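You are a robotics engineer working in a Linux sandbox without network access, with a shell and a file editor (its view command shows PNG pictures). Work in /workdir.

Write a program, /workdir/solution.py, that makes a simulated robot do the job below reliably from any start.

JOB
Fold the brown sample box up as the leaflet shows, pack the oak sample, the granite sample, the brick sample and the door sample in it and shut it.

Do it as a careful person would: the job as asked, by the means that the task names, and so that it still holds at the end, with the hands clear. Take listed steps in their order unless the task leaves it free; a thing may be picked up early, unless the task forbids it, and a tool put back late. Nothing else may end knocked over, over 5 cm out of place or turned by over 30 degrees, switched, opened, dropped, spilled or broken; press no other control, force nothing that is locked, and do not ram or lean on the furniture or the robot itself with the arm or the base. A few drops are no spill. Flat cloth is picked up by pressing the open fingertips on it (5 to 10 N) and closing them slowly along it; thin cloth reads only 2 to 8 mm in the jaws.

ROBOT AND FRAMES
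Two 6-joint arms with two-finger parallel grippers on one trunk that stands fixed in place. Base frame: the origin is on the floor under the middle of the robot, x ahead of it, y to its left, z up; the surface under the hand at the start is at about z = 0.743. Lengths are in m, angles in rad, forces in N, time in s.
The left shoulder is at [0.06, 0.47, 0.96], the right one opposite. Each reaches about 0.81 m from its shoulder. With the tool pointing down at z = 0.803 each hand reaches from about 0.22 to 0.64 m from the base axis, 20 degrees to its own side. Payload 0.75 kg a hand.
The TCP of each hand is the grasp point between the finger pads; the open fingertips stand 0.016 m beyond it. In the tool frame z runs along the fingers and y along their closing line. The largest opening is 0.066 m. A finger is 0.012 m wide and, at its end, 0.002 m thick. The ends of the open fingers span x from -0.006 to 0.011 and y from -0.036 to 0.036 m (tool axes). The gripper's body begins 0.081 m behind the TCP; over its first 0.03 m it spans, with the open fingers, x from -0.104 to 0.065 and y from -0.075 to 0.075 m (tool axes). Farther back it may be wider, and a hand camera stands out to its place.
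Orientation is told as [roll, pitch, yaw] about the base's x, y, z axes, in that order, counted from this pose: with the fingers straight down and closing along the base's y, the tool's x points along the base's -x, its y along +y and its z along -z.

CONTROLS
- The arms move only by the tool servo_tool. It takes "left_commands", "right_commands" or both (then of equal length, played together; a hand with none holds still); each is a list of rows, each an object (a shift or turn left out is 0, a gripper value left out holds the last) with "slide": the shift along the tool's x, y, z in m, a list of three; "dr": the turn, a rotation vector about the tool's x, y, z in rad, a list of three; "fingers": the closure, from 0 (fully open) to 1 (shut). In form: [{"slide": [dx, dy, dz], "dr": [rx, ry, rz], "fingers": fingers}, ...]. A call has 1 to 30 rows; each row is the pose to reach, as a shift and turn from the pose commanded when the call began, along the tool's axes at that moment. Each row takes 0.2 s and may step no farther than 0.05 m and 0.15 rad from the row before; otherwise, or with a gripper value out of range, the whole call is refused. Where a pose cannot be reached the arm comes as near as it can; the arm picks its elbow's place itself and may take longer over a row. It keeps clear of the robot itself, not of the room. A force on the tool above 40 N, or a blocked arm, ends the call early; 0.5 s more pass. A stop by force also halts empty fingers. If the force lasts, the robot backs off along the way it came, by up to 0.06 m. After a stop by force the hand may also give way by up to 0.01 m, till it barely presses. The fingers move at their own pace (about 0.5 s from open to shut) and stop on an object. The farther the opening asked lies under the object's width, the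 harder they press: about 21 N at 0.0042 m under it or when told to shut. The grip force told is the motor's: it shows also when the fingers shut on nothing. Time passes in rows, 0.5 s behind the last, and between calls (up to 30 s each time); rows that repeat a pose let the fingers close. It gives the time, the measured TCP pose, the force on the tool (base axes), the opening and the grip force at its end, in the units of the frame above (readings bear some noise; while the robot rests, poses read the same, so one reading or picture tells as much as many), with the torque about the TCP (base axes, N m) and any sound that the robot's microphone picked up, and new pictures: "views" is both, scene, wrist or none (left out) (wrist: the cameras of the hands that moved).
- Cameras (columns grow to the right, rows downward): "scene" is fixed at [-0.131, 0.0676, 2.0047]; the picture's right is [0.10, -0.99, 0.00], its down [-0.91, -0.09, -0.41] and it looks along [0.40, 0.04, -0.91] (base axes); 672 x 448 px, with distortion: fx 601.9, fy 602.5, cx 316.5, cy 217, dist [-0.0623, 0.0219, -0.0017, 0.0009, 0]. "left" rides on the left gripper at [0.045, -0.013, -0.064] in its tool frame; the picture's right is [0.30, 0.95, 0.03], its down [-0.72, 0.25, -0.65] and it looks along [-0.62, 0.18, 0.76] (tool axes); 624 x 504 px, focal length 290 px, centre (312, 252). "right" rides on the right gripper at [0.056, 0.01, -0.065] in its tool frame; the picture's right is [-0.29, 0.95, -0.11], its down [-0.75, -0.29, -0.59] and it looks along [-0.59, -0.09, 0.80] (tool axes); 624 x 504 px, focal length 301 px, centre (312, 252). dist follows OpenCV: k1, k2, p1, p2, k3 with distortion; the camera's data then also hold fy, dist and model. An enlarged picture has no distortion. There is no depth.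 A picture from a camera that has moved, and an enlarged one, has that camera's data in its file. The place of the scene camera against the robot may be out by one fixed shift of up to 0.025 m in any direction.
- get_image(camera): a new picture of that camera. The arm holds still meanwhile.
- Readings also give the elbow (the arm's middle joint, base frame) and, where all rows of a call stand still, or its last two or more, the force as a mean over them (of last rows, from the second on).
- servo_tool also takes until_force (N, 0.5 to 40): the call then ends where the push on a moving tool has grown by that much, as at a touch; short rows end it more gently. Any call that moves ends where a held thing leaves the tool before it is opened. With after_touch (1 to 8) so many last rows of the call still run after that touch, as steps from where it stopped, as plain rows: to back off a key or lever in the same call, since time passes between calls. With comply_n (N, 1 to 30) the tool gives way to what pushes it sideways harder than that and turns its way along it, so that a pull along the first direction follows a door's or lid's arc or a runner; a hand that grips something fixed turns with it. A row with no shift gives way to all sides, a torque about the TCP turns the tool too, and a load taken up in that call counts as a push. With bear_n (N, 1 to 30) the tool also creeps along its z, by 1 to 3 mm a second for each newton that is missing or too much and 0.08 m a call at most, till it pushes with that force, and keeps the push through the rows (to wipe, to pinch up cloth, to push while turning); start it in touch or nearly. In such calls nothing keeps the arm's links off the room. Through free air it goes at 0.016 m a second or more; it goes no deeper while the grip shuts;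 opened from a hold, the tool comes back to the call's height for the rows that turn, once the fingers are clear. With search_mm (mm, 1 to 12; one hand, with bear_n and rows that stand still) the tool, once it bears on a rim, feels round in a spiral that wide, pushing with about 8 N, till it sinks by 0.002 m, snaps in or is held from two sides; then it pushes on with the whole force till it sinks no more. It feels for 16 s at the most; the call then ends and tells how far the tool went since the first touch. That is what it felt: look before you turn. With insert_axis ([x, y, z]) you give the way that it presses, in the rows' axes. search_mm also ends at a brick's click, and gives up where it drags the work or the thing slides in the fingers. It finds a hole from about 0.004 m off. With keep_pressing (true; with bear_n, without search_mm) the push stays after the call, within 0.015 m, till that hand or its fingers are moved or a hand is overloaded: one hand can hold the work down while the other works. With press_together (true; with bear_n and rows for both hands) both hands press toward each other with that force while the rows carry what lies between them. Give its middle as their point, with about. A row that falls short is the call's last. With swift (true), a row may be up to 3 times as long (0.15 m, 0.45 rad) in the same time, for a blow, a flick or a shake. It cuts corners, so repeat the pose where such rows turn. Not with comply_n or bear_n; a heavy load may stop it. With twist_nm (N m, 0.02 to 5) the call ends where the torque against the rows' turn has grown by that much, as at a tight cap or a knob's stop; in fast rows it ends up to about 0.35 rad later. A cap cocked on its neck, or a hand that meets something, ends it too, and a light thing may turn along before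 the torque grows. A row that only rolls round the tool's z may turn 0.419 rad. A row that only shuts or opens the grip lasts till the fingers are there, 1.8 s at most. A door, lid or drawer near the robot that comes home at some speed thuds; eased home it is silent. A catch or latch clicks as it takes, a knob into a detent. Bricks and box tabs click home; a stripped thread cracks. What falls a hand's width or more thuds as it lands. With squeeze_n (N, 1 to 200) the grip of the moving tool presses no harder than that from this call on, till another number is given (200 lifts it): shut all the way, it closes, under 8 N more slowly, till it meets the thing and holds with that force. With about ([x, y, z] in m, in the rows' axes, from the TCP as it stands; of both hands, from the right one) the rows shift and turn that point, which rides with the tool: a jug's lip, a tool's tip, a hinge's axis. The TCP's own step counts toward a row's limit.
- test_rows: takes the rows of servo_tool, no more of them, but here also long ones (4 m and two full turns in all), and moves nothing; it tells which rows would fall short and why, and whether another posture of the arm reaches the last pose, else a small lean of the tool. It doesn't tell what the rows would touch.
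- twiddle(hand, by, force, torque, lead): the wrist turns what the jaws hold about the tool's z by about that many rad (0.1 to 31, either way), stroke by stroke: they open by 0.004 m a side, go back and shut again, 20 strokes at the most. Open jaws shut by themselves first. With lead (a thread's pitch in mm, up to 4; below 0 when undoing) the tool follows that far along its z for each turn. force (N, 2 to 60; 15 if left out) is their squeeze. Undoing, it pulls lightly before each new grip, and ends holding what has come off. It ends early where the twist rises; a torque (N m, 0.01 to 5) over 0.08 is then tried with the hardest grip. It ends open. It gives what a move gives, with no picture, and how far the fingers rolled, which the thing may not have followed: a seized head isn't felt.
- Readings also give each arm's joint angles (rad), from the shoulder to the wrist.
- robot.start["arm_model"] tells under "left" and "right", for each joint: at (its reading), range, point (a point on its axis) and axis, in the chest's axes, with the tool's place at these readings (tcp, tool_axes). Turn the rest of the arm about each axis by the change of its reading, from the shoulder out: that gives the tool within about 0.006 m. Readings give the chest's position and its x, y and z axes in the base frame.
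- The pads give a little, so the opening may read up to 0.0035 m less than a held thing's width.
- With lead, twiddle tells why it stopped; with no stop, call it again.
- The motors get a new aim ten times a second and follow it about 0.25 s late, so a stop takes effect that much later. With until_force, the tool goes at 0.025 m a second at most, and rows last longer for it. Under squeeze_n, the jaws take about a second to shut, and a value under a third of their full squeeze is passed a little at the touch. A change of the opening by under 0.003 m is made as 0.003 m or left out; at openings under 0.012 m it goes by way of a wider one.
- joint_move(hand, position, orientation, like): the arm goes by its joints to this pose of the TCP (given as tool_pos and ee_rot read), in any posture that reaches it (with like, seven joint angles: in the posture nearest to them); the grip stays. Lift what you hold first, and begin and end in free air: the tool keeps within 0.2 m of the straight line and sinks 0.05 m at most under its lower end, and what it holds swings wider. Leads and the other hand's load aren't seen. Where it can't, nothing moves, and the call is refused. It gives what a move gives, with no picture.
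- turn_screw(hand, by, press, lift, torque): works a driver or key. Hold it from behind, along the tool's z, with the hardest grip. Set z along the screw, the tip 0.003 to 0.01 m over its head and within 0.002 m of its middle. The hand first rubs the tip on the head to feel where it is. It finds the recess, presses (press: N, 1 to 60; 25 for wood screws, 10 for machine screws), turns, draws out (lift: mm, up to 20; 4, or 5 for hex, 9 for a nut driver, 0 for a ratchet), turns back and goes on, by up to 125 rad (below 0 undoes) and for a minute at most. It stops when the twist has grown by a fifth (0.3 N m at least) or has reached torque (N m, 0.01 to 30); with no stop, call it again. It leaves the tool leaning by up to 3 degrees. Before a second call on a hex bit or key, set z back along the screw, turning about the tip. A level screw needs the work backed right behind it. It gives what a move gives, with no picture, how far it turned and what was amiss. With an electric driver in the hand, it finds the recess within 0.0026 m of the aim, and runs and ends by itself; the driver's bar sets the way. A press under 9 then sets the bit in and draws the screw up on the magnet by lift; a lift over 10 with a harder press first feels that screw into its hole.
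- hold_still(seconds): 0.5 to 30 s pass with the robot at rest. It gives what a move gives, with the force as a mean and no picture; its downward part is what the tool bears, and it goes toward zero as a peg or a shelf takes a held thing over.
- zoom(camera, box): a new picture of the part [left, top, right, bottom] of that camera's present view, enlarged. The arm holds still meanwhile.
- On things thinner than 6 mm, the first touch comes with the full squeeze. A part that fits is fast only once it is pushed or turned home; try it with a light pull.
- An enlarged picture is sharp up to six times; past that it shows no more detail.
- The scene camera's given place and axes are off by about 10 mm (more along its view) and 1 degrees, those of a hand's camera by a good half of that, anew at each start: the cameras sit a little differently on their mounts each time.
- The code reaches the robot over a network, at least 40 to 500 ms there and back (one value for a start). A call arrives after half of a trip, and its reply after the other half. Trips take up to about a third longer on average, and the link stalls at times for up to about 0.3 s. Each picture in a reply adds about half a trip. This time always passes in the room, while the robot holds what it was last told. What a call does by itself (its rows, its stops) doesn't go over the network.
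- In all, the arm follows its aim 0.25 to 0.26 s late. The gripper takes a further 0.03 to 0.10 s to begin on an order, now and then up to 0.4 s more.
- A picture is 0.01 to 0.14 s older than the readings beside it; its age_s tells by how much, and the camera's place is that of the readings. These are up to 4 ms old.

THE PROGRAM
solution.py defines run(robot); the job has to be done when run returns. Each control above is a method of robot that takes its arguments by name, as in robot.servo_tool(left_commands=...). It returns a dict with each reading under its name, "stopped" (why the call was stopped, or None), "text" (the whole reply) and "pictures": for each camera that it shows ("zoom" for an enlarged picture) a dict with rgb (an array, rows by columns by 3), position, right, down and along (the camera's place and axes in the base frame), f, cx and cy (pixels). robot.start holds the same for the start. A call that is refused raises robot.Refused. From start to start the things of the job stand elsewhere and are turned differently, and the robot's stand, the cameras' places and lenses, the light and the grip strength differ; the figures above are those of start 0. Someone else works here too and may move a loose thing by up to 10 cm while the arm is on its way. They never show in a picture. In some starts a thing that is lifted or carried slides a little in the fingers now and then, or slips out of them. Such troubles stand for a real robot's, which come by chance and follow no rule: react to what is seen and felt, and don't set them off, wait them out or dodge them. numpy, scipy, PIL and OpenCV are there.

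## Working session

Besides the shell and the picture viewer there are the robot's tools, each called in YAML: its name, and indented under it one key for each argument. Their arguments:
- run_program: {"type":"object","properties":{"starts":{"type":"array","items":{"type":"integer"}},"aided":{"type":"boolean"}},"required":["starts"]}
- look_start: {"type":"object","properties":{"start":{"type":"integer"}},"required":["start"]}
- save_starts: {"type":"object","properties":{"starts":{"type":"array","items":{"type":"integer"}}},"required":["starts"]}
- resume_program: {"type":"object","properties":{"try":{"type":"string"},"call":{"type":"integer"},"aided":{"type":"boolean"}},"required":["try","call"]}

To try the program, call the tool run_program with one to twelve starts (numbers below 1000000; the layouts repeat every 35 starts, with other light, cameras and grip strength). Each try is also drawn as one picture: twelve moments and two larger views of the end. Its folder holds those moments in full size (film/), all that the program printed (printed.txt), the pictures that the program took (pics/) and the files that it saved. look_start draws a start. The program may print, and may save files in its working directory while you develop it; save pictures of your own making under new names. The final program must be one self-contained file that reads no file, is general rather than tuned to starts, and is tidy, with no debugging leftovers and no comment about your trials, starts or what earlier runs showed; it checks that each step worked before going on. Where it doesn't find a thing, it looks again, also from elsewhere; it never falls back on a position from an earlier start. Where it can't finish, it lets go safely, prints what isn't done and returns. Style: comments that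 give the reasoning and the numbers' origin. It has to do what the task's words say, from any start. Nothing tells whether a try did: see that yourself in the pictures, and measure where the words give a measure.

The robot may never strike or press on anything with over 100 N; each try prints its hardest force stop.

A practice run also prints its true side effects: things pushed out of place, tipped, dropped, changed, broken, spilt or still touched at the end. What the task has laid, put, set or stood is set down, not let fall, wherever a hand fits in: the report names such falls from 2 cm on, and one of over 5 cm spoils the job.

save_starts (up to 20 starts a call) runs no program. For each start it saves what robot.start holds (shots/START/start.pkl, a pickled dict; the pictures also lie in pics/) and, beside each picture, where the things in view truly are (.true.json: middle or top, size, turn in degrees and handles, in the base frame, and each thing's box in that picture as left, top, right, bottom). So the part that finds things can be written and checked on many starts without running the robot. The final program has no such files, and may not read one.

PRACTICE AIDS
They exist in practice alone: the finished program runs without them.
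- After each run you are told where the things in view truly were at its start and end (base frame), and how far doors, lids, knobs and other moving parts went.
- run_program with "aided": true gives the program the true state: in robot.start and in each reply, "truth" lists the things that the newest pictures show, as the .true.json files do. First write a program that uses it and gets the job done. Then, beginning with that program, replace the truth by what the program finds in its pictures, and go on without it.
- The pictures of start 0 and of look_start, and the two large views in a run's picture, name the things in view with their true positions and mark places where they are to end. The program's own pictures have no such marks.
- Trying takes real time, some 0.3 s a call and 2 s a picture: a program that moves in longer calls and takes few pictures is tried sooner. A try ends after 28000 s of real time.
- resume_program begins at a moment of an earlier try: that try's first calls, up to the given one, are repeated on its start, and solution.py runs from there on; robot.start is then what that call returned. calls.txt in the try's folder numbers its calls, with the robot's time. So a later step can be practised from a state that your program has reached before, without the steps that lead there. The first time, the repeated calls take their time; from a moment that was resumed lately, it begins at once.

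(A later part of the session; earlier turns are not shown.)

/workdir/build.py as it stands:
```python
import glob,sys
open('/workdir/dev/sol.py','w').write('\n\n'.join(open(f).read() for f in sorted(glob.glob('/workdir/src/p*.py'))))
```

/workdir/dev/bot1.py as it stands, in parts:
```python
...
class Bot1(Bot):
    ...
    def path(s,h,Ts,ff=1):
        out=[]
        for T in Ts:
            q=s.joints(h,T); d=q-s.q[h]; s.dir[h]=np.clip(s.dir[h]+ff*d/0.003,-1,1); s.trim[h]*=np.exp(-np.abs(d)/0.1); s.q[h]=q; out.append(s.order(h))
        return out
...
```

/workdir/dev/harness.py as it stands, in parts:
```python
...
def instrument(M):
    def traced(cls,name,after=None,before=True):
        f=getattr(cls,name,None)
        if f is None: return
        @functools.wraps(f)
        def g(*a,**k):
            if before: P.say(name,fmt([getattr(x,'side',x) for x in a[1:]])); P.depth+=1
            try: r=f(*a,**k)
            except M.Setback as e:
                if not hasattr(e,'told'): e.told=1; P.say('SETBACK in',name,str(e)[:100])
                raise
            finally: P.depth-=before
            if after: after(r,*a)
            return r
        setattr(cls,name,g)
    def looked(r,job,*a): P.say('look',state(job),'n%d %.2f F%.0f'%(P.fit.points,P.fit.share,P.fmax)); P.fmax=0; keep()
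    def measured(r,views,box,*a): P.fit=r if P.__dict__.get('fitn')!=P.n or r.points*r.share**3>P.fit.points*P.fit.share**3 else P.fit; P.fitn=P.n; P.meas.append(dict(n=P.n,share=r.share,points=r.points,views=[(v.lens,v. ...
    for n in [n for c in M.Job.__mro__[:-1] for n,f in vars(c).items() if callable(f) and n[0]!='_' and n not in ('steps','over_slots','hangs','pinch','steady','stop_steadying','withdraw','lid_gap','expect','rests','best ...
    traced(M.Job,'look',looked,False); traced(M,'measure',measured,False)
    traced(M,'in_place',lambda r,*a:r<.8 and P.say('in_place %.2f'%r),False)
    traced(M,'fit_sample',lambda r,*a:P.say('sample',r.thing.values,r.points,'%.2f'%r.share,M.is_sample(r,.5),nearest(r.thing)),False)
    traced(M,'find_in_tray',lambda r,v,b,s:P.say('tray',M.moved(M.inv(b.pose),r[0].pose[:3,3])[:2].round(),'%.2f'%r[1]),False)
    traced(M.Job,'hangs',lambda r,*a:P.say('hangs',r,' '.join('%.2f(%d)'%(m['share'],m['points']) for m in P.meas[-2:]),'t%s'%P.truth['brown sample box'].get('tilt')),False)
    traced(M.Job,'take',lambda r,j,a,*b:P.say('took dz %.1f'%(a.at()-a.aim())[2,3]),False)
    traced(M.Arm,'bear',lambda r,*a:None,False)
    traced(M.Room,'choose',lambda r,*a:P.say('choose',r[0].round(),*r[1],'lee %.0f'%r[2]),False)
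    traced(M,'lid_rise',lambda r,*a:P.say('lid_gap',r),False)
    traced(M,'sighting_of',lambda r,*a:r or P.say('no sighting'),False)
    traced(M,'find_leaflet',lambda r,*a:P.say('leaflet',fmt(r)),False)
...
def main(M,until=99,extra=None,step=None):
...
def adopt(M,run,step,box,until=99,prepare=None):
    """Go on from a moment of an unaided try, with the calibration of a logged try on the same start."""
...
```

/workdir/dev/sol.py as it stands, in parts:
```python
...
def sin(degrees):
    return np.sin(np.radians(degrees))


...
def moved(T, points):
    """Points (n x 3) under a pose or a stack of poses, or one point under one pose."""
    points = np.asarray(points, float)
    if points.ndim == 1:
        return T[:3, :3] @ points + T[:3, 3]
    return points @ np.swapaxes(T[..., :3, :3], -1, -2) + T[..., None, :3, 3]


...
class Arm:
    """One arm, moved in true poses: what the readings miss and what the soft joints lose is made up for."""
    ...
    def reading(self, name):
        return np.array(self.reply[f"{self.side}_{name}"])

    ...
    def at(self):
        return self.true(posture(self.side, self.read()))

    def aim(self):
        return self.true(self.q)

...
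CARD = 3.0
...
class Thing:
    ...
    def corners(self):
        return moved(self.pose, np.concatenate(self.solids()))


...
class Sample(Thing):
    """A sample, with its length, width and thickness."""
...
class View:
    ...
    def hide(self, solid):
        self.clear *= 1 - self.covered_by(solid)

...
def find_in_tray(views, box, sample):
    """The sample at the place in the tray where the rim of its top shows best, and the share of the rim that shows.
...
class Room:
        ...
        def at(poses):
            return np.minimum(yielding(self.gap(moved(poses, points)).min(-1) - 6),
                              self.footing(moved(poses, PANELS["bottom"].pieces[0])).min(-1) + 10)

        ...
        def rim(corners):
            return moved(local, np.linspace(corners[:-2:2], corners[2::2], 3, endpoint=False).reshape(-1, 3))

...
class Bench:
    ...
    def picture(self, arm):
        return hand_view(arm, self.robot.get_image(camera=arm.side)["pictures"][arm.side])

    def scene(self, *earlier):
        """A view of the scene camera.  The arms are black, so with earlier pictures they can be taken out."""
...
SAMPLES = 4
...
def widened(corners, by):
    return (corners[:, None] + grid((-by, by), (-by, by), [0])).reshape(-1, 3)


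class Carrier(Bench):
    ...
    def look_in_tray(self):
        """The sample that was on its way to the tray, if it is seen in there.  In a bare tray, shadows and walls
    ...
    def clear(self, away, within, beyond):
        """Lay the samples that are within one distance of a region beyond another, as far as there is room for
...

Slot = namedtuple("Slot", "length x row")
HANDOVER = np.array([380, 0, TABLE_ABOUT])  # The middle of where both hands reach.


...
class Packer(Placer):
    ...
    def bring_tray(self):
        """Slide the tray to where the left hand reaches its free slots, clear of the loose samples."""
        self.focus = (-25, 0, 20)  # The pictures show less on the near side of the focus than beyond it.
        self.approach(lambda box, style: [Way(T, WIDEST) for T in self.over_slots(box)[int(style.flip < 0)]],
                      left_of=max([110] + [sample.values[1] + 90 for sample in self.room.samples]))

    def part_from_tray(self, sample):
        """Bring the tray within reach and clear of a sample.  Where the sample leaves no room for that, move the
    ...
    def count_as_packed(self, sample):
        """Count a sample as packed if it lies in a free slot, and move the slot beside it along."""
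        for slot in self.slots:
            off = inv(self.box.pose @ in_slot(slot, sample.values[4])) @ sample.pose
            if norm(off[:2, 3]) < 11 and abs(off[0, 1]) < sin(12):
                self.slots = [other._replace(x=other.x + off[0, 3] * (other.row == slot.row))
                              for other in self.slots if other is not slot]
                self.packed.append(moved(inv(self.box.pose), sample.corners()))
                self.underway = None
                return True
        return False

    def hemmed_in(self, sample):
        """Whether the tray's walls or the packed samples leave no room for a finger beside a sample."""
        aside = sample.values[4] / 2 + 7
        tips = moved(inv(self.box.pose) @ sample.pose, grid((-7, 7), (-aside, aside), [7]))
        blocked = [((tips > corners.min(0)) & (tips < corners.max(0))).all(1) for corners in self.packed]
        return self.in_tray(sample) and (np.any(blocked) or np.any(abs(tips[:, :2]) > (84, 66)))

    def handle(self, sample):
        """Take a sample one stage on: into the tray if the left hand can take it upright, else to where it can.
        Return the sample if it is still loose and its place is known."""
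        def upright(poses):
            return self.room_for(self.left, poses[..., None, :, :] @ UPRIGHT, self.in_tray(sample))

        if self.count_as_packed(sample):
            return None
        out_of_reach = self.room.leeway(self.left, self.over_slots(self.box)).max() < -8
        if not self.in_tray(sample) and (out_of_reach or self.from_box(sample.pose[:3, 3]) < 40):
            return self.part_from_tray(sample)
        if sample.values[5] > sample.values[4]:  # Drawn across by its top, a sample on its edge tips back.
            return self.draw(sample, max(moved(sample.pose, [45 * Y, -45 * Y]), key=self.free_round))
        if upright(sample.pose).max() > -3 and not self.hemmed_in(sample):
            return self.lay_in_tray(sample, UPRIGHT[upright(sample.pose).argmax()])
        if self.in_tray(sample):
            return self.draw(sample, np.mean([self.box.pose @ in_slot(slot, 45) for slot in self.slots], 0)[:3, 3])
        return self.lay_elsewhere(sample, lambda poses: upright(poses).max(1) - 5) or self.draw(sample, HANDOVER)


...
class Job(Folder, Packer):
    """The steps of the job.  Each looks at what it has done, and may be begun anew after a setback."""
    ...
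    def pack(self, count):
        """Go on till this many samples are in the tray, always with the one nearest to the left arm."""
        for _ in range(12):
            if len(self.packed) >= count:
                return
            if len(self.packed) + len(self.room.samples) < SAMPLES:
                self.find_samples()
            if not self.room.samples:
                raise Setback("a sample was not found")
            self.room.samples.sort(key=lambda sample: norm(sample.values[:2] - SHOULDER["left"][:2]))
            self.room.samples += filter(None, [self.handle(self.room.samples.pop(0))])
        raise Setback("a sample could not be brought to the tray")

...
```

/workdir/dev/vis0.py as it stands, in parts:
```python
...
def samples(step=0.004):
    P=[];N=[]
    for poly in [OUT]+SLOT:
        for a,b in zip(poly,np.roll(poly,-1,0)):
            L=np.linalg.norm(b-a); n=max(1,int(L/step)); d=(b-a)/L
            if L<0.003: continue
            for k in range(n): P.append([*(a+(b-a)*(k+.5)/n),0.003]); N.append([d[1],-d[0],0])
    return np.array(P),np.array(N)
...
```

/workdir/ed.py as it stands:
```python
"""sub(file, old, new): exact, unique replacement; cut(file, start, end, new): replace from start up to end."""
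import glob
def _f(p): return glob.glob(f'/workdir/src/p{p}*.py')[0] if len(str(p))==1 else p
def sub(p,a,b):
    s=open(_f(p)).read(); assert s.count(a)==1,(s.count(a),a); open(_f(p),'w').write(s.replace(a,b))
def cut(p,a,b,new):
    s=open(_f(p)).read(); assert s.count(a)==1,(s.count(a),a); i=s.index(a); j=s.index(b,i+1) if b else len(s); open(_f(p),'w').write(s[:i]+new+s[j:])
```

```bash
cd /workdir && grep -n "packed\|underway\|look_in_tray" src/*.py | cut -c1-150; awk '/^class Carrier/,/def look_in_tray/' src/p8_samples.py | head -12; awk '/def draw/,/def clear/' src/p8_samples.py; sed -n 66,84p src/p8_samples.py
```

```text
src/p8_samples.py:27:        self.packed, self.slots = [], []  # The packed samples' corners in the box's frame, and the free slots.
src/p8_samples.py:29:        self.underway = None  # A sample that was last on its way to the tray.
src/p8_samples.py:41:    def look_in_tray(self):
src/p8_samples.py:47:            for corners in self.packed:
src/p8_samples.py:49:        sample, share = find_in_tray(views, self.box, self.underway)
src/p8_samples.py:53:        """Look over the table, from more and more places, till all samples that are not yet packed are found.  A
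src/p8_samples.py:56:        if self.underway:  # It may have slipped into the tray.
src/p8_samples.py:57:            strays += filter(None, [self.look_in_tray()])
src/p8_samples.py:67:            if len(self.room.samples) >= SAMPLES - len(self.packed):
src/p8_samples.py:70:        del self.room.samples[SAMPLES - len(self.packed):]
src/pb_packing.py:48:        self.underway, place = sample, self.box.pose @ in_slot(slot, arm.opening() + 1.5)
src/pb_packing.py:54:        return self.look_in_tray() or felt
src/pb_packing.py:56:    def count_as_packed(self, sample):
src/pb_packing.py:57:        """Count a sample as packed if it lies in a free slot, and move the slot beside it along."""
src/pb_packing.py:63:                self.packed.append(moved(inv(self.box.pose), sample.corners()))
src/pb_packing.py:64:                self.underway = None
src/pb_packing.py:69:        """Whether the tray's walls or the packed samples leave no room for a finger beside a sample."""
src/pb_packing.py:72:        blocked = [((tips > corners.min(0)) & (tips < corners.max(0))).all(1) for corners in self.packed]
src/pb_packing.py:81:        if self.count_as_packed(sample):
src/pc_job.py:81:            if len(self.packed) >= count:
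src/pc_job.py:83:            if len(self.packed) + len(self.room.samples) < SAMPLES:
src/pc_job.py:169:        print("The box is folded, packed and shut.")
class Carrier(Bench):
    """Finding the samples and moving them about."""

    def __init__(self, robot):
        super().__init__(robot)
        self.packed, self.slots = [], []  # The packed samples' corners in the box's frame, and the free slots.
        self.carried = None  # The arm that holds a sample, and the pose in which it took it.
        self.underway = None  # A sample that was last on its way to the tray.

    def in_tray(self, sample):
        return sample.z > self.box.z

    def draw(self, sample, toward):
        """Draw a sample that cannot be gripped up to 45 mm toward a point: with the fingertips hooked behind it
        or, failing room for that, pressed on it, where they slip by about half the way."""
        options, at, penned = [], sample.pose[:3, 3], self.in_tray(sample)
        far = min(norm((toward - at)[:2]), 45)
        for arm, swing, lean, flip, aside, hooked in product(
                (self.left, self.right), range(0, 360, 30), (0, 20, 35, 45), (1, -1), range(-60, 61, 30),
                {not penned, False}):
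            outward = np.r_[polar(1, heading(at - SHOULDER[arm.side]) + swing), 0]
            way = np.r_[polar(1, heading(toward - at) + aside), 0]
            behind = abs(way @ sample.pose[:3, :2]) @ sample.values[3:5] / 2 + 16 + lean / 4 if hooked else 0
            start = hand_pose(at - behind * way + (sample.values[5] - 11.5 * hooked) * Z,
                              outward * sin(lean) - Z * cos(lean), flip * np.cross(Z, outward))
            ends = np.array([raised(start, 22), start, shift((far + 15 * hooked) * way) @ start])
            leeway = min(self.room_for(arm, ends, penned).min(), 15 if penned else self.free_round(at + far * way) - 40)
            worth = min(3 * leeway, 15) + 12 * hooked - abs(aside) / 10 - lean / 20
            options.append((worth, leeway, arm, inv(sample.pose) @ ends, 0 if hooked else 14))
        _, leeway, arm, touches, press = max(options, key=lambda option: option[0])
        if leeway < -6:
            raise Setback("a sample lies out of reach")
        above, start, end = self.reach_for(arm, sample, touches[1]).pose @ touches
        arm.fingers(16)
        arm.follow([Way(above), Way(start)] + [Way(start, None, press)] * 2, pace=8)
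        arm.move(end, press=press, pace=8)
        arm.rise(40, pace=8)
            self.room.samples = strays + samples_in(views, self.box.z, enough)
            if len(self.room.samples) >= SAMPLES - len(self.packed):
                break
        self.park(arm)
        del self.room.samples[SAMPLES - len(self.packed):]
        for sample in self.room.samples:
            self.room.bears(sample.corners())

    def from_box(self, points):
        """How far points are from the tray and from what lies behind it, each taken as a solid block."""
        corners, points = (moved(inv(self.box.pose), p) for p in (self.box.corners(), points))
        return np.minimum(*(np.maximum(block.min(0) - points, points - block.max(0)).max(-1)
                            for block in (corners[corners[:, 1] < 100], corners[corners[:, 1] > 100])))

    def free_round(self, points):
        """How far points on the table are from the box, from all else and from the table's known edge."""
        return np.minimum.reduce([self.from_box(points), self.room.gap(points), self.room.footing(points) + 10])

    def room_for(self, arm, grasps, in_tray=False):
```

```bash
cd /workdir && cat > tmp/e.py <<'E'
from ed import *
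sub(8,'''        self.packed, self.slots = [], []  # The packed samples' corners in the box's frame, and the free slots.''',
'''        self.packed, self.slots = [], []  # What lies in the tray, and the slots that are still free there.''')
sub(8,'''    def look_in_tray(self):
        """The sample that was on its way to the tray, if it is seen in there.  In a bare tray, shadows and walls
        make up for at most 0.7 of a rim."""''','''    def look_in_tray(self, sample):
        """A sample as it lies in the tray, if it is seen in there.  In a bare tray, shadows and walls make up for
        at most 0.7 of a rim."""''')
sub(8,'''            for corners in self.packed:
                view.hide(moved(self.box.pose, widened(corners[1::2], 2)))
        sample, share = find_in_tray(views, self.box, self.underway)''','''            for other in self.packed:
                if other.sample is not sample:
                    view.hide(moved(self.box.pose, widened(other.corners[1::2], 2)))
        sample, share = find_in_tray(views, self.box, sample)''')
sub(8,"[self.look_in_tray()]","[self.look_in_tray(self.underway)]")
sub('b','''Slot = namedtuple("Slot", "length x row")
''','''Slot = namedtuple("Slot", "length x row")
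Packed = namedtuple("Packed", "sample slot corners")  # The corners are in the box's frame.
''')
sub('b',"return self.look_in_tray() or felt","return self.look_in_tray(sample) or felt")
sub('b','''    def count_as_packed(self, sample):''','''    def under_tuck(self, sample):
        """Whether a sample is within 5 mm of where the tuck comes down, which is 69 mm before the tray's middle."""
        return moved(inv(self.box.pose), sample.corners())[:, 1].min() < -64

    def count_as_packed(self, sample):''')
sub('b',"abs(off[0, 1]) < sin(12):","abs(off[0, 1]) < sin(12) and not self.under_tuck(sample):")
sub('b',"self.packed.append(moved(inv(self.box.pose), sample.corners()))","self.packed.append(Packed(sample, slot, moved(inv(self.box.pose), sample.corners())))")
sub('b','''    def hemmed_in(self, sample):''','''    def recheck_front_row(self):
        """Measure the front row anew.  A sample that has been pushed into the tuck's way counts as loose again."""
        for k, packed in enumerate(self.packed):
            sample = self.look_in_tray(packed.sample) if packed.slot.row < 0 else None
            if sample and self.under_tuck(sample):
                self.slots.append(self.packed.pop(k).slot)
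                self.underway, self.room.samples = sample, [sample]
                return

    def hemmed_in(self, sample):''')
sub('b',"for corners in self.packed]","for _, _, corners in self.packed]")
sub('c','''        for _ in range(12):
            if len(self.packed) >= count:''','''        for _ in range(12):
            if len(self.packed) == SAMPLES:
                self.recheck_front_row()
            if len(self.packed) >= count:''')
sub('dev/harness.py',"'hemmed_in',","'hemmed_in','under_tuck',")
E
PYTHONPATH=. python3 tmp/e.py && python3 build.py && cat > solution.py <<'E'
import sys; sys.path.insert(0,'/workdir/dev')
import sol, harness
run=harness.main(sol,until=2)
E
```

```text
(no output)
```

run_program:
  starts: [208]
  aided: true

```text
start 208: the program ran to its end; ended at 220 s after 80 calls; force stops 0; side effects: none; picture: runs/110_start208/film.png
truly, at the start (base frame, m): brown sample box middle [0.37, 0.107, 0.751], turned 0.0 degrees; oak sample middle [0.447, -0.18, 0.761], turned -116.0 degrees; brown sample box inside top [0.37, 0.109, 0.752], turned 0.0 degrees; granite sample middle [0.33, -0.168, 0.759], turned 35.0 degrees; brick sample middle [0.541, -0.134, 0.759], turned -31.0 degrees; door sample middle [0.445, -0.306, 0.759], turned 79.0 degrees; brown sample box left side middle [0.246, 0.106, 0.751], turned to 0.0 degrees (shut 90.0, open 0.0); brown sample box left front ear middle [0.247, -0.002, 0.751], turned to -0.0 degrees (shut 90.0, open 0.0); brown sample box left back ear middle [0.245, 0.213, 0.751], turned to 0.0 degrees (shut 90.0, open 0.0); brown sample box front wall middle [0.371, -0.002, 0.751], turned to -0.0 degrees (shut 90.0, open 0.0); brown sample box inner wall middle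 [0.371, -0.064, 0.751], turned to -0.0 degrees (shut 90.0, open 0.0); brown sample box wall top middle [0.371, -0.033, 0.751], turned to -0.0 degrees (shut 90.0, open 0.0); brown sample box back wall middle [0.369, 0.216, 0.751], turned to -0.0 degrees (shut 90.0, open 0.0); brown sample box right side middle [0.494, 0.108, 0.751], turned to 0.0 degrees (shut 90.0, open 0.0); brown sample box left lid wing middle [0.255, 0.323, 0.751], turned to 0.0 degrees (shut 90.0, open 0.0); brown sample box right front ear middle [0.495, 0.0, 0.751], turned to -0.0 degrees (shut 90.0, open 0.0)
truly, at the end (base frame, m): brown sample box middle [0.37, 0.107, 0.751], turned 0.0 degrees; oak sample middle [0.447, -0.18, 0.761], turned -116.0 degrees; brown sample box inside top [0.37, 0.109, 0.752], turned 0.0 degrees; granite sample middle [0.33, -0.168, 0.759], turned 35.0 degrees; brick sample middle [0.541, -0.134, 0.759], turned -31.0 degrees; door sample middle [0.445, -0.306, 0.759], turned 79.0 degrees; brown sample box lid flap middle [0.367, 0.42, 0.751], turned to 0.0 degrees (shut 90.0, open 0.0); brown sample box left lid wing middle [0.255, 0.323, 0.751], turned to 0.0 degrees (shut 90.0, open 0.0); brown sample box lid middle [0.368, 0.32, 0.751], turned to 0.0 degrees (shut 90.0, open 0.0); brown sample box left back ear middle [0.245, 0.213, 0.751], turned to 0.0 degrees (shut 90.0, open 0.0); brown sample box right lid wing middle [0.481, 0.324, 0.751], turned to 0.0 degrees (shut 90.0, open 0.0); brown sample box back wall middle [0.369, 0.216, 0.751], turned to -0.0 degrees (shut 90.0, open 0.0); brown sample box inner wall middle [0.371, -0.064, 0.751], turned to -0.0 degrees (shut 90.0, open 0.0); brown sample box wall top middle [0.371, -0.033, 0.751],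 turned to -0.0 degrees (shut 90.0, open 0.0); brown sample box right back ear middle [0.493, 0.215, 0.751], turned to 0.0 degrees (shut 90.0, open 0.0); brown sample box left front ear middle [0.247, -0.002, 0.751], turned to 0.0 degrees (shut 90.0, open 0.0)
truly, parts that move: brown sample box left side turns from 90 (shut) to 0 (open) degrees: 0 at the start, 0 to 0 on the way, 0 at the end; brown sample box left front ear turns from 90 (shut) to 0 (open) degrees: -0 at the start, -0 to -0 on the way, 0 at the end; brown sample box left back ear turns from 90 (shut) to 0 (open) degrees: 0 at the start, 0 to 0 on the way, 0 at the end; brown sample box front wall turns from 90 (shut) to 0 (open) degrees: -0 at the start, -0 to -0 on the way, 0 at the end; brown sample box inner wall turns from 90 (shut) to 0 (open) degrees: -0 at the start, -0 to -0 on the way, -0 at the end; brown sample box wall top turns from 90 (shut) to 0 (open) degrees: -0 at the start, -0 to -0 on the way, -0 at the end; brown sample box back wall turns from 90 (shut) to 0 (open) degrees: -0 at the start, -0 to -0 on the way, -0 at the end; brown sample box right side turns from 90 (shut) to 0 (open) degrees: 0 at the start, 0 to 0 on the way, 0 at the end
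```

```bash
cd /workdir && cp tmp/sol_107.py solution.py; ls runs | tail -2; cat tmp/stub192.py
```

```text
109_start208
110_start208
import sys; sys.path.insert(0,'/workdir/dev')
import sol, harness, numpy as np
def prep(j):
    a=j.left; j.picture(a); j.scene(); P=harness.P
    P.say('oak',{k:v for k,v in P.truth['oak sample'].items() if k in('centre','tilt','yaw','foot_top_z','size')}.items(),a.at()[:3,3],j.box.z,a.opening(),P.truth['brown sample box']['centre'])
    a.rise(j.box.z+8-a.aim()[2,3],pace=8); j.release(a)
    j.room.samples.clear()
run=harness.adopt(sol,'098_start192',17,((496,352,0),{}),99,prep)
```

```bash
cd /workdir && cat > tmp/stub208.py <<'E'
import sys; sys.path.insert(0,'/workdir/dev')
import sol, harness, numpy as np
from sol import *
def prep(j):
    j.left.clicks=2; j.room.samples.clear(); j.focus=40*Z
    for x,y,row,l,w in ((-37,-28,-1,70,44),(38,-28,-1,62,43),(36,28,1,64,42),(-42,32,1,72,49)):
        s=Sample(np.r_[x,y,0,l,w,20.5],CARD); j.packed.append(Packed(s,Slot(l,x,row),s.corners()))
    shut=Job.shut
    def again(j):
        if j.box['back wall']+j.box['lid']<120 and not j.__dict__.get('done'): j.focus=(-25,0,20); j.pack(4); j.done=1
        shut(j)
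    Job.shut=again
    follow=Arm.follow
    def f(a,ways,*x,**k):
        follow(a,ways,*x,**k); P=harness.P
        if 'close_lid' in (sys._getframe(1).f_code.co_name,sys._getframe(3).f_code.co_name) and j.__dict__.get('done'):
            j.picture(a); j.scene()
            P.say('spy',*['%s%.0f'%(k,P.ang.get(k,-1)) for k in ('bw','l','lf','rlw','llw')],(a.at()-a.aim())[:3,3].round(),a.reading('ft_force').round(),P.truth['brown sample box']['centre'][1])
    Arm.follow=f
ang={'front wall':89.5,'wall top':82,'inner wall':97,'far side':89.5,'near side':89.5,'far front ear':90,'near front ear':90,'far back ear':89,'near back ear':89,'back wall':87,'lid':86,'far wing':92,'near wing':95,'tuck':90}
run=harness.adopt(sol,'110_start208',2,((380,262,15),ang),99,prep)
steps=Job.steps
Job.steps=lambda j:[None,None]+list(steps(j))[20:]
E
cp tmp/stub208.py solution.py
```

```text
(no output)
```

resume_program:
  try: "107_start208"
  call: 1026
  aided: true

```text
start 208: the program ran to its end; ended at 2822 s after 138 calls; force stops 0; side effects: none; picture: runs/111_start208/film.png
truly, at the start (base frame, m): brown sample box middle [0.37, 0.107, 0.751], turned 0.0 degrees; oak sample middle [0.447, -0.18, 0.761], turned -116.0 degrees; brown sample box inside top [0.37, 0.109, 0.752], turned 0.0 degrees; granite sample middle [0.33, -0.168, 0.759], turned 35.0 degrees; brick sample middle [0.541, -0.134, 0.759], turned -31.0 degrees; door sample middle [0.445, -0.306, 0.759], turned 79.0 degrees; brown sample box left side middle [0.246, 0.106, 0.751], turned to 0.0 degrees (shut 90.0, open 0.0); brown sample box left front ear middle [0.247, -0.002, 0.751], turned to -0.0 degrees (shut 90.0, open 0.0); brown sample box left back ear middle [0.245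, 0.213, 0.751], turned to 0.0 degrees (shut 90.0, open 0.0); brown sample box front wall middle [0.371, -0.002, 0.751], turned to -0.0 degrees (shut 90.0, open 0.0); brown sample box inner wall middle [0.371, -0.064, 0.751], turned to -0.0 degrees (shut 90.0, open 0.0); brown sample box wall top middle [0.371, -0.033, 0.751], turned to -0.0 degrees (shut 90.0, open 0.0); brown sample box back wall middle [0.369, 0.216, 0.751], turned to -0.0 degrees (shut 90.0, open 0.0); brown sample box right side middle [0.494, 0.108, 0.751], turned to 0.0 degrees (shut 90.0, open 0.0); brown sample box left lid wing middle [0.255, 0.323, 0.751], turned to 0.0 degrees (shut 90.0, open 0.0); brown sample box right front ear middle [0.495, 0.0, 0.751], turned to -0.0 degrees (shut 90.0, open 0.0)
truly, at the end (base frame, m): brown sample box middle [0.433, 0.17, 0.751], turned 6.0 degrees; oak sample middle [0.402, 0.121, 0.764], turned 14.0 degrees; brown sample box inside top [0.433, 0.172, 0.752], turned 6.0 degrees; granite sample middle [0.476, 0.148, 0.762], turned 6.0 degrees; brick sample middle [0.466, 0.204, 0.762], turned 6.0 degrees; door sample middle [0.388, 0.2, 0.762], turned -173.0 degrees; brown sample box lid flap middle [0.417, 0.315, 0.945], turned to 63.1 degrees (shut 90.0, open 0.0); brown sample box left lid wing middle [0.33, 0.285, 0.864], turned to 95.5 degrees (shut 90.0, open 0.0); brown sample box lid middle [0.417, 0.315, 0.856], turned to 42.3 degrees (shut 90.0, open 0.0); brown sample box right lid wing middle [0.51, 0.305, 0.864], turned to 91.7 degrees (shut 90.0, open 0.0); brown sample box left back ear middle [0.357, 0.242, 0.779], turned to 88.2 degrees (shut 90.0, open 0.0); brown sample box back wall middle [0.422, 0.274, 0.766], turned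 to 34.0 degrees (shut 90.0, open 0.0); brown sample box right back ear middle [0.492, 0.256, 0.779], turned to 88.8 degrees (shut 90.0, open 0.0); brown sample box left side middle [0.337, 0.16, 0.778], turned to 88.8 degrees (shut 90.0, open 0.0); brown sample box right side middle [0.53, 0.181, 0.778], turned to 88.9 degrees (shut 90.0, open 0.0); air scrubber switch middle [0.398, -0.506, 0.621], turned to -0.0 degrees (shut 0.0, open 50.0)
truly, parts that move: brown sample box left side turns from 90 (shut) to 0 (open) degrees: 0 at the start, 0 to 89.3 on the way, 88.8 at the end; brown sample box left front ear turns from 90 (shut) to 0 (open) degrees: -0 at the start, -0 to 89.6 on the way, 89.6 at the end; brown sample box left back ear turns from 90 (shut) to 0 (open) degrees: 0 at the start, 0 to 89.4 on the way, 88.2 at the end; brown sample box front wall turns from 90 (shut) to 0 (open) degrees: -0 at the start, -0 to 90.3 on the way, 89.5 at the end; brown sample box inner wall turns from 90 (shut) to 0 (open) degrees: -0 at the start, -0 to 97.2 on the way, 96.7 at the end; brown sample box wall top turns from 90 (shut) to 0 (open) degrees: -0 at the start, -0 to 82.5 on the way, 82.5 at the end; brown sample box back wall turns from 90 (shut) to 0 (open) degrees: -0 at the start, -0 to 87.6 on the way, 34 at the end; brown sample box right side turns from 90 (shut) to 0 (open) degrees: 0 at the start, 0 to 88.9 on the way, 88.9 at the end
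Setback while trying to shut the lid: the tuck has landed on the front wall.
Setback while trying to shut the lid: a sample lies out of reach.
Setback while trying to shut the lid: a sample lies out of reach.
Setback while trying to shut the lid: a sample lies out of reach.
Setback while trying to shut the lid: a sample lies out of reach.
Setback while trying to shut the lid: a sample lies out of reach.
```

```bash
cd /workdir && cp tmp/sol_107.py solution.py; grep -v "is_shut\|let_go\| sample \[" runs/111_start208/log.txt | cut -c1-135 | head -64
```

```text
6 2459s  look 382 260 14.8 (d2,-2,-0 t0) fw=89/90 wt=82/82 iw=97/97 bw=88/87 l=85/86 lf=90/92 rs=89/89 ls=89/89 rfe=90 lfe=90 rbe=89/89
6 2459s  shut 
10 2467s    look 382 259 14.8 (d2,-3,-0 t0) n337 0.98 F6
10 2467s    lid_gap 6
10 2467s   close_lid 
10 2467s    choose [382. 259.  15.] 0 1 lee 23
30 2517s    SETBACK in close_lid the tuck has landed on the front wall
40 2549s  look 435 169 6.2 (d2,-1,0 t0) bw=53/50 l=50/52 lf=66/63 n305 0.94 F18
40 2549s  pack 4
40 2549s   recheck_front_row 
48 2574s    look 435 169 6.3 (d2,-1,0 t0) bw=47/43 lf=72/63 lfe=90/90 n755 0.87 F9
48 2574s    tray [-37. -47.] 0.91
48 2574s   draw [404. 119.  15.] [401.4 137.  751.3]
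48 2574s    SETBACK in draw a sample lies out of reach
56 2596s  look 435 169 6.3 (d2,-1,0 t0) bw=42/39 lf=86/64 n713 0.83 F9
56 2596s  pack 4
56 2596s   find_samples 
60 2607s    look 435 168 6.4 (d2,-2,0 t0) bw=39/37 l=48/50 n334 0.85 F4
60 2607s    tray [-37. -45.] 0.88
72 2643s   draw [403. 119.  13.] [401.2 136.1 751.3]
72 2643s    SETBACK in draw a sample lies out of reach
78 2657s  look 436 168 6.2 (d3,-2,0 t0) bw=30/36 l=55/50 n325 0.85 F5
78 2657s  pack 4
78 2657s   find_samples 
82 2666s    look 436 168 6.2 (d3,-2,0 t0) bw=30/28 l=54/56 lf=86/94 n333 0.85 F3
82 2666s    tray [-37. -45.] 0.87
94 2702s   draw [404. 119.  14.] [401.9 136.2 751.3]
94 2702s    SETBACK in draw a sample lies out of reach
100 2716s  look 435 168 6.2 (d2,-2,0 t0) bw=35/35 l=46/47 lf=86/63 ls=87/89 rfe=90/90 llw=81/96 n299 0.84 F4
100 2716s  pack 4
100 2716s   find_samples 
104 2725s    look 436 168 6.2 (d3,-2,0 t0) bw=36/33 l=44/44 n315 0.87 F3
104 2725s    tray [-37. -45.] 0.89
116 2762s   draw [404. 120.  14.] [401.7 136.4 751.3]
116 2762s    SETBACK in draw a sample lies out of reach
122 2776s  look 435 168 6.3 (d2,-2,0 t0) l=40/42 n343 0.98 F3
122 2776s  pack 4
122 2776s   find_samples 
126 2785s    look 435 168 6.3 (d2,-2,0 t0) n345 0.97 F2
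126 2785s    tray [-37. -46.] 0.86
138 2822s   draw [404. 119.  15.] [401.7 136.2 751.3]
138 2822s    SETBACK in draw a sample lies out of reach
138 2822s  FAILED Traceback (most recent call last):
  File "/workdir/dev/harness.py", line 141, in go
    for P.step,(_,f) in list(enumerate(P.job.steps()))[step:until]: keep(); P.job.attempt(_,f)
                                                                            ~~~~~~~~~~~~~^^^^^
  File "/workdir/dev/sol.py", line 2122, in attempt
    raise GiveUp(reason)
sol.GiveUp: a sample lies out of reach
```

```bash
cd /workdir && cat > tmp/e.py <<'E'
from ed import *
sub('b','''            return self.part_from_tray(sample)
''','''            return self.part_from_tray(sample)
        if out_of_reach:
            return self.bring_tray()
''')
E
PYTHONPATH=. python3 tmp/e.py && python3 build.py && cp tmp/stub208.py solution.py; grep -n -A14 "def room_for" src/p8_samples.py | cut -d- -f2-
```

```text
85:    def room_for(self, arm, grasps, in_tray=False):
        """The leeway of a hand that comes to each of these poses.  In the tray its fingertips are left aside."""
        poses = with_run_up(grasps)
        points = moved(poses, HAND_OUTLINE[2 * in_tray:])
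        return np.minimum(self.room.leeway(arm, poses), self.from_box(points).min((-1, -2)) - 8)

    def reach_for(self, arm, sample, hold):
        """Go close to a hold on a sample, measure the sample from there and return it as it lies now."""
        self.park(self.left if arm is self.right else self.right)
        self.travel(arm, with_run_up(sample.pose @ hold)[0], WIDEST)
        if self.in_tray(sample):
            return sample
        view = self.for_samples(arm, self.picture(arm))
        near = search([view], sample, 15, 12, 3, 3)
        fit = refine([view], near, (5, 5, 5, 1.5, 1.5, 1), (0.3, 0.001), (16, 8, 5), RAGGED)
```

resume_program:
  try: "107_start208"
  call: 1026
  aided: true

```text
start 208: the program ran to its end; ended at 2778 s after 122 calls; force stops 0; side effects: none; picture: runs/112_start208/film.png
truly, at the start (base frame, m): brown sample box middle [0.37, 0.107, 0.751], turned 0.0 degrees; oak sample middle [0.447, -0.18, 0.761], turned -116.0 degrees; brown sample box inside top [0.37, 0.109, 0.752], turned 0.0 degrees; granite sample middle [0.33, -0.168, 0.759], turned 35.0 degrees; brick sample middle [0.541, -0.134, 0.759], turned -31.0 degrees; door sample middle [0.445, -0.306, 0.759], turned 79.0 degrees; brown sample box left side middle [0.246, 0.106, 0.751], turned to 0.0 degrees (shut 90.0, open 0.0); brown sample box left front ear middle [0.247, -0.002, 0.751], turned to -0.0 degrees (shut 90.0, open 0.0); brown sample box left back ear middle [0.245, 0.213, 0.751], turned to 0.0 degrees (shut 90.0, open 0.0); brown sample box front wall middle [0.371, -0.002, 0.751], turned to -0.0 degrees (shut 90.0, open 0.0); brown sample box inner wall middle [0.371, -0.064, 0.751], turned to -0.0 degrees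 (shut 90.0, open 0.0); brown sample box wall top middle [0.371, -0.033, 0.751], turned to -0.0 degrees (shut 90.0, open 0.0); brown sample box back wall middle [0.369, 0.216, 0.751], turned to -0.0 degrees (shut 90.0, open 0.0); brown sample box right side middle [0.494, 0.108, 0.751], turned to 0.0 degrees (shut 90.0, open 0.0); brown sample box left lid wing middle [0.255, 0.323, 0.751], turned to 0.0 degrees (shut 90.0, open 0.0); brown sample box right front ear middle [0.495, 0.0, 0.751], turned to -0.0 degrees (shut 90.0, open 0.0)
truly, at the end (base frame, m): brown sample box middle [0.433, 0.18, 0.751], turned 7.0 degrees; oak sample middle [0.402, 0.131, 0.764], turned 15.0 degrees; brown sample box inside top [0.432, 0.182, 0.752], turned 7.0 degrees; granite sample middle [0.476, 0.158, 0.762], turned 7.0 degrees; brick sample middle [0.465, 0.213, 0.762], turned 7.0 degrees; door sample middle [0.387, 0.209, 0.762], turned -173.0 degrees; brown sample box lid flap middle [0.416, 0.316, 0.946], turned to 63.3 degrees (shut 90.0, open 0.0); brown sample box left lid wing middle [0.329, 0.289, 0.865], turned to 95.5 degrees (shut 90.0, open 0.0); brown sample box lid middle [0.415, 0.32, 0.857], turned to 45.0 degrees (shut 90.0, open 0.0); brown sample box right lid wing middle [0.509, 0.311, 0.865], turned to 91.7 degrees (shut 90.0, open 0.0); brown sample box left back ear middle [0.356, 0.251, 0.779], turned to 88.4 degrees (shut 90.0, open 0.0); brown sample box back wall middle [0.42, 0.284, 0.766], turned to 34.5 degrees (shut 90.0, open 0.0); brown sample box right back ear middle [0.49, 0.267, 0.779], turned to 88.3 degrees (shut 90.0, open 0.0); brown sample box left side middle [0.336, 0.169, 0.778], turned to 89.3 degrees (shut 90.0, open 0.0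); brown sample box right side middle [0.529, 0.192, 0.778], turned to 88.9 degrees (shut 90.0, open 0.0); brown sample box wall top middle [0.442, 0.102, 0.806], turned to 82.7 degrees (shut 90.0, open 0.0)
truly, parts that move: brown sample box left side turns from 90 (shut) to 0 (open) degrees: 0 at the start, 0 to 89.3 on the way, 89.3 at the end; brown sample box left front ear turns from 90 (shut) to 0 (open) degrees: -0 at the start, -0 to 89.6 on the way, 89.6 at the end; brown sample box left back ear turns from 90 (shut) to 0 (open) degrees: 0 at the start, 0 to 89.4 on the way, 88.4 at the end; brown sample box front wall turns from 90 (shut) to 0 (open) degrees: -0 at the start, -0 to 90.5 on the way, 89.5 at the end; brown sample box inner wall turns from 90 (shut) to 0 (open) degrees: -0 at the start, -0 to 97.2 on the way, 96.5 at the end; brown sample box wall top turns from 90 (shut) to 0 (open) degrees: -0 at the start, -0 to 82.7 on the way, 82.7 at the end; brown sample box back wall turns from 90 (shut) to 0 (open) degrees: -0 at the start, -0 to 89.1 on the way, 34.5 at the end; brown sample box right side turns from 90 (shut) to 0 (open) degrees: 0 at the start, 0 to 88.9 on the way, 88.9 at the end
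Setback while trying to shut the lid: the tuck has landed on the front wall.
Setback while trying to shut the lid: a sample lies out of reach.
Setback while trying to shut the lid: the box does not look as it should.
Setback while trying to shut the lid: a sample lies out of reach.
Setback while trying to shut the lid: a sample lies out of reach.
Setback while trying to shut the lid: a sample lies out of reach.
```

```bash
cd /workdir && cp tmp/sol_107.py solution.py; grep -v "is_shut\|let_go\| sample \[" runs/112_start208/log.txt | cut -c1-125 | sed -n 8,80p
```

```text
41 2552s  look 434 179 7.0 (d1,-1,0 t0) bw=52/50 l=50/52 lf=62/63 ls=85/89 n369 0.93 F20
41 2552s  pack 4
41 2552s   recheck_front_row 
45 2566s    look 434 179 7.1 (d1,-1,0 t0) bw=52/28 l=50/80 ls=88/89 lfe=90/90 n292 0.82 F5
45 2566s    tray [-36. -47.] 0.89
45 2566s   draw [404. 129.  14.] [400.5 147.1 751.3]
45 2566s    SETBACK in draw a sample lies out of reach
54 2588s  SETBACK in look the box does not look as it should
62 2609s  look 434 178 7.2 (d1,-2,0 t0) bw=38/37 l=49/50 n826 0.93 F8
62 2609s  pack 4
62 2609s   find_samples 
66 2620s    look 434 180 7.1 (d1,-0,0 t0) bw=33/36 l=54/50 lf=60/64 n348 0.88 F4
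66 2620s    tray [-37. -47.] 0.91
78 2657s   draw [403. 128.  14.] [400.5 147.5 751.3]
78 2657s    SETBACK in draw a sample lies out of reach
84 2671s  look 435 178 7.0 (d2,-2,-0 t0) bw=30/36 lf=64/63 n335 0.86 F3
84 2671s  pack 4
84 2671s   find_samples 
88 2680s    look 435 178 6.9 (d2,-2,-0 t0) bw=31/29 l=50/55 lf=64/92 n302 0.85 F3
88 2680s    tray [-38. -45.] 0.91
100 2717s   draw [403. 129.  14.] [401.4 145.9 751.3]
100 2717s    SETBACK in draw a sample lies out of reach
106 2732s  look 435 178 7.0 (d2,-2,0 t0) bw=33/35 l=47/47 lf=64/63 n308 0.86 F3
106 2732s  pack 4
106 2732s   find_samples 
110 2740s    look 435 178 7.0 (d2,-2,0 t0) bw=36/32 l=45/45 llw=81/96 n320 0.89 F3
110 2740s    tray [-37. -45.] 0.90
122 2778s   draw [404. 129.  14.] [401.5 146.  751.3]
122 2778s    SETBACK in draw a sample lies out of reach
122 2778s  FAILED Traceback (most recent call last):
  File "/workdir/dev/harness.py", line 141, in go
    for P.step,(_,f) in list(enumerate(P.job.steps()))[step:until]: keep(); P.job.attempt(_,f)
                                                                            ~~~~~~~~~~~~~^^^^^
  File "/workdir/dev/sol.py", line 2124, in attempt
    raise GiveUp(reason)
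sol.GiveUp: a sample lies out of reach
```

```bash
cd /workdir && cmp solution.py tmp/sol_107.py && echo same; wc -l solution.py src/*.py; diff -r tmp/src_107 src | head -200
```

```text
same
  2144 solution.py
   130 src/p1_geometry.py
   233 src/p2_arm.py
   118 src/p3_things.py
   206 src/p4_vision.py
   190 src/p5_finding.py
   160 src/p6_room.py
   165 src/p7_bench.py
   197 src/p8_samples.py
   150 src/p9_placing.py
   309 src/pa_folding.py
   108 src/pb_packing.py
   175 src/pc_job.py
  4285 total
diff -r tmp/src_107/p8_samples.py src/p8_samples.py
27c27
<         self.packed, self.slots = [], []  # The packed samples' corners in the box's frame, and the free slots.
---
>         self.packed, self.slots = [], []  # What lies in the tray, and the slots that are still free there.
41,43c41,43
<     def look_in_tray(self):
<         """The sample that was on its way to the tray, if it is seen in there.  In a bare tray, shadows and walls
<         make up for at most 0.7 of a rim."""
---
>     def look_in_tray(self, sample):
>         """A sample as it lies in the tray, if it is seen in there.  In a bare tray, shadows and walls make up for
>         at most 0.7 of a rim."""
47,49c47,50
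<             for corners in self.packed:
<                 view.hide(moved(self.box.pose, widened(corners[1::2], 2)))
<         sample, share = find_in_tray(views, self.box, self.underway)
---
>             for other in self.packed:
>                 if other.sample is not sample:
>                     view.hide(moved(self.box.pose, widened(other.corners[1::2], 2)))
>         sample, share = find_in_tray(views, self.box, sample)
57c58
<             strays += filter(None, [self.look_in_tray()])
---
>             strays += filter(None, [self.look_in_tray(self.underway)])
diff -r tmp/src_107/pb_packing.py src/pb_packing.py
3a4
> Packed = namedtuple("Packed", "sample slot corners")  # The corners are in the box's frame.
54c55,59
<         return self.look_in_tray() or felt
---
>         return self.look_in_tray(sample) or felt
> 
>     def under_tuck(self, sample):
>         """Whether a sample is within 5 mm of where the tuck comes down, which is 69 mm before the tray's middle."""
>         return moved(inv(self.box.pose), sample.corners())[:, 1].min() < -64
60c65
<             if norm(off[:2, 3]) < 11 and abs(off[0, 1]) < sin(12):
---
>             if norm(off[:2, 3]) < 11 and abs(off[0, 1]) < sin(12) and not self.under_tuck(sample):
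63c68
<                 self.packed.append(moved(inv(self.box.pose), sample.corners()))
---
>                 self.packed.append(Packed(sample, slot, moved(inv(self.box.pose), sample.corners())))
67a73,81
>     def recheck_front_row(self):
>         """Measure the front row anew.  A sample that has been pushed into the tuck's way counts as loose again."""
>         for k, packed in enumerate(self.packed):
>             sample = self.look_in_tray(packed.sample) if packed.slot.row < 0 else None
>             if sample and self.under_tuck(sample):
>                 self.slots.append(self.packed.pop(k).slot)
>                 self.underway, self.room.samples = sample, [sample]
>                 return
> 
72c86
<         blocked = [((tips > corners.min(0)) & (tips < corners.max(0))).all(1) for corners in self.packed]
---
>         blocked = [((tips > corners.min(0)) & (tips < corners.max(0))).all(1) for _, _, corners in self.packed]
85a100,101
>         if out_of_reach:
>             return self.bring_tray()
diff -r tmp/src_107/pc_job.py src/pc_job.py
80a81,82
>             if len(self.packed) == SAMPLES:
>                 self.recheck_front_row()
```

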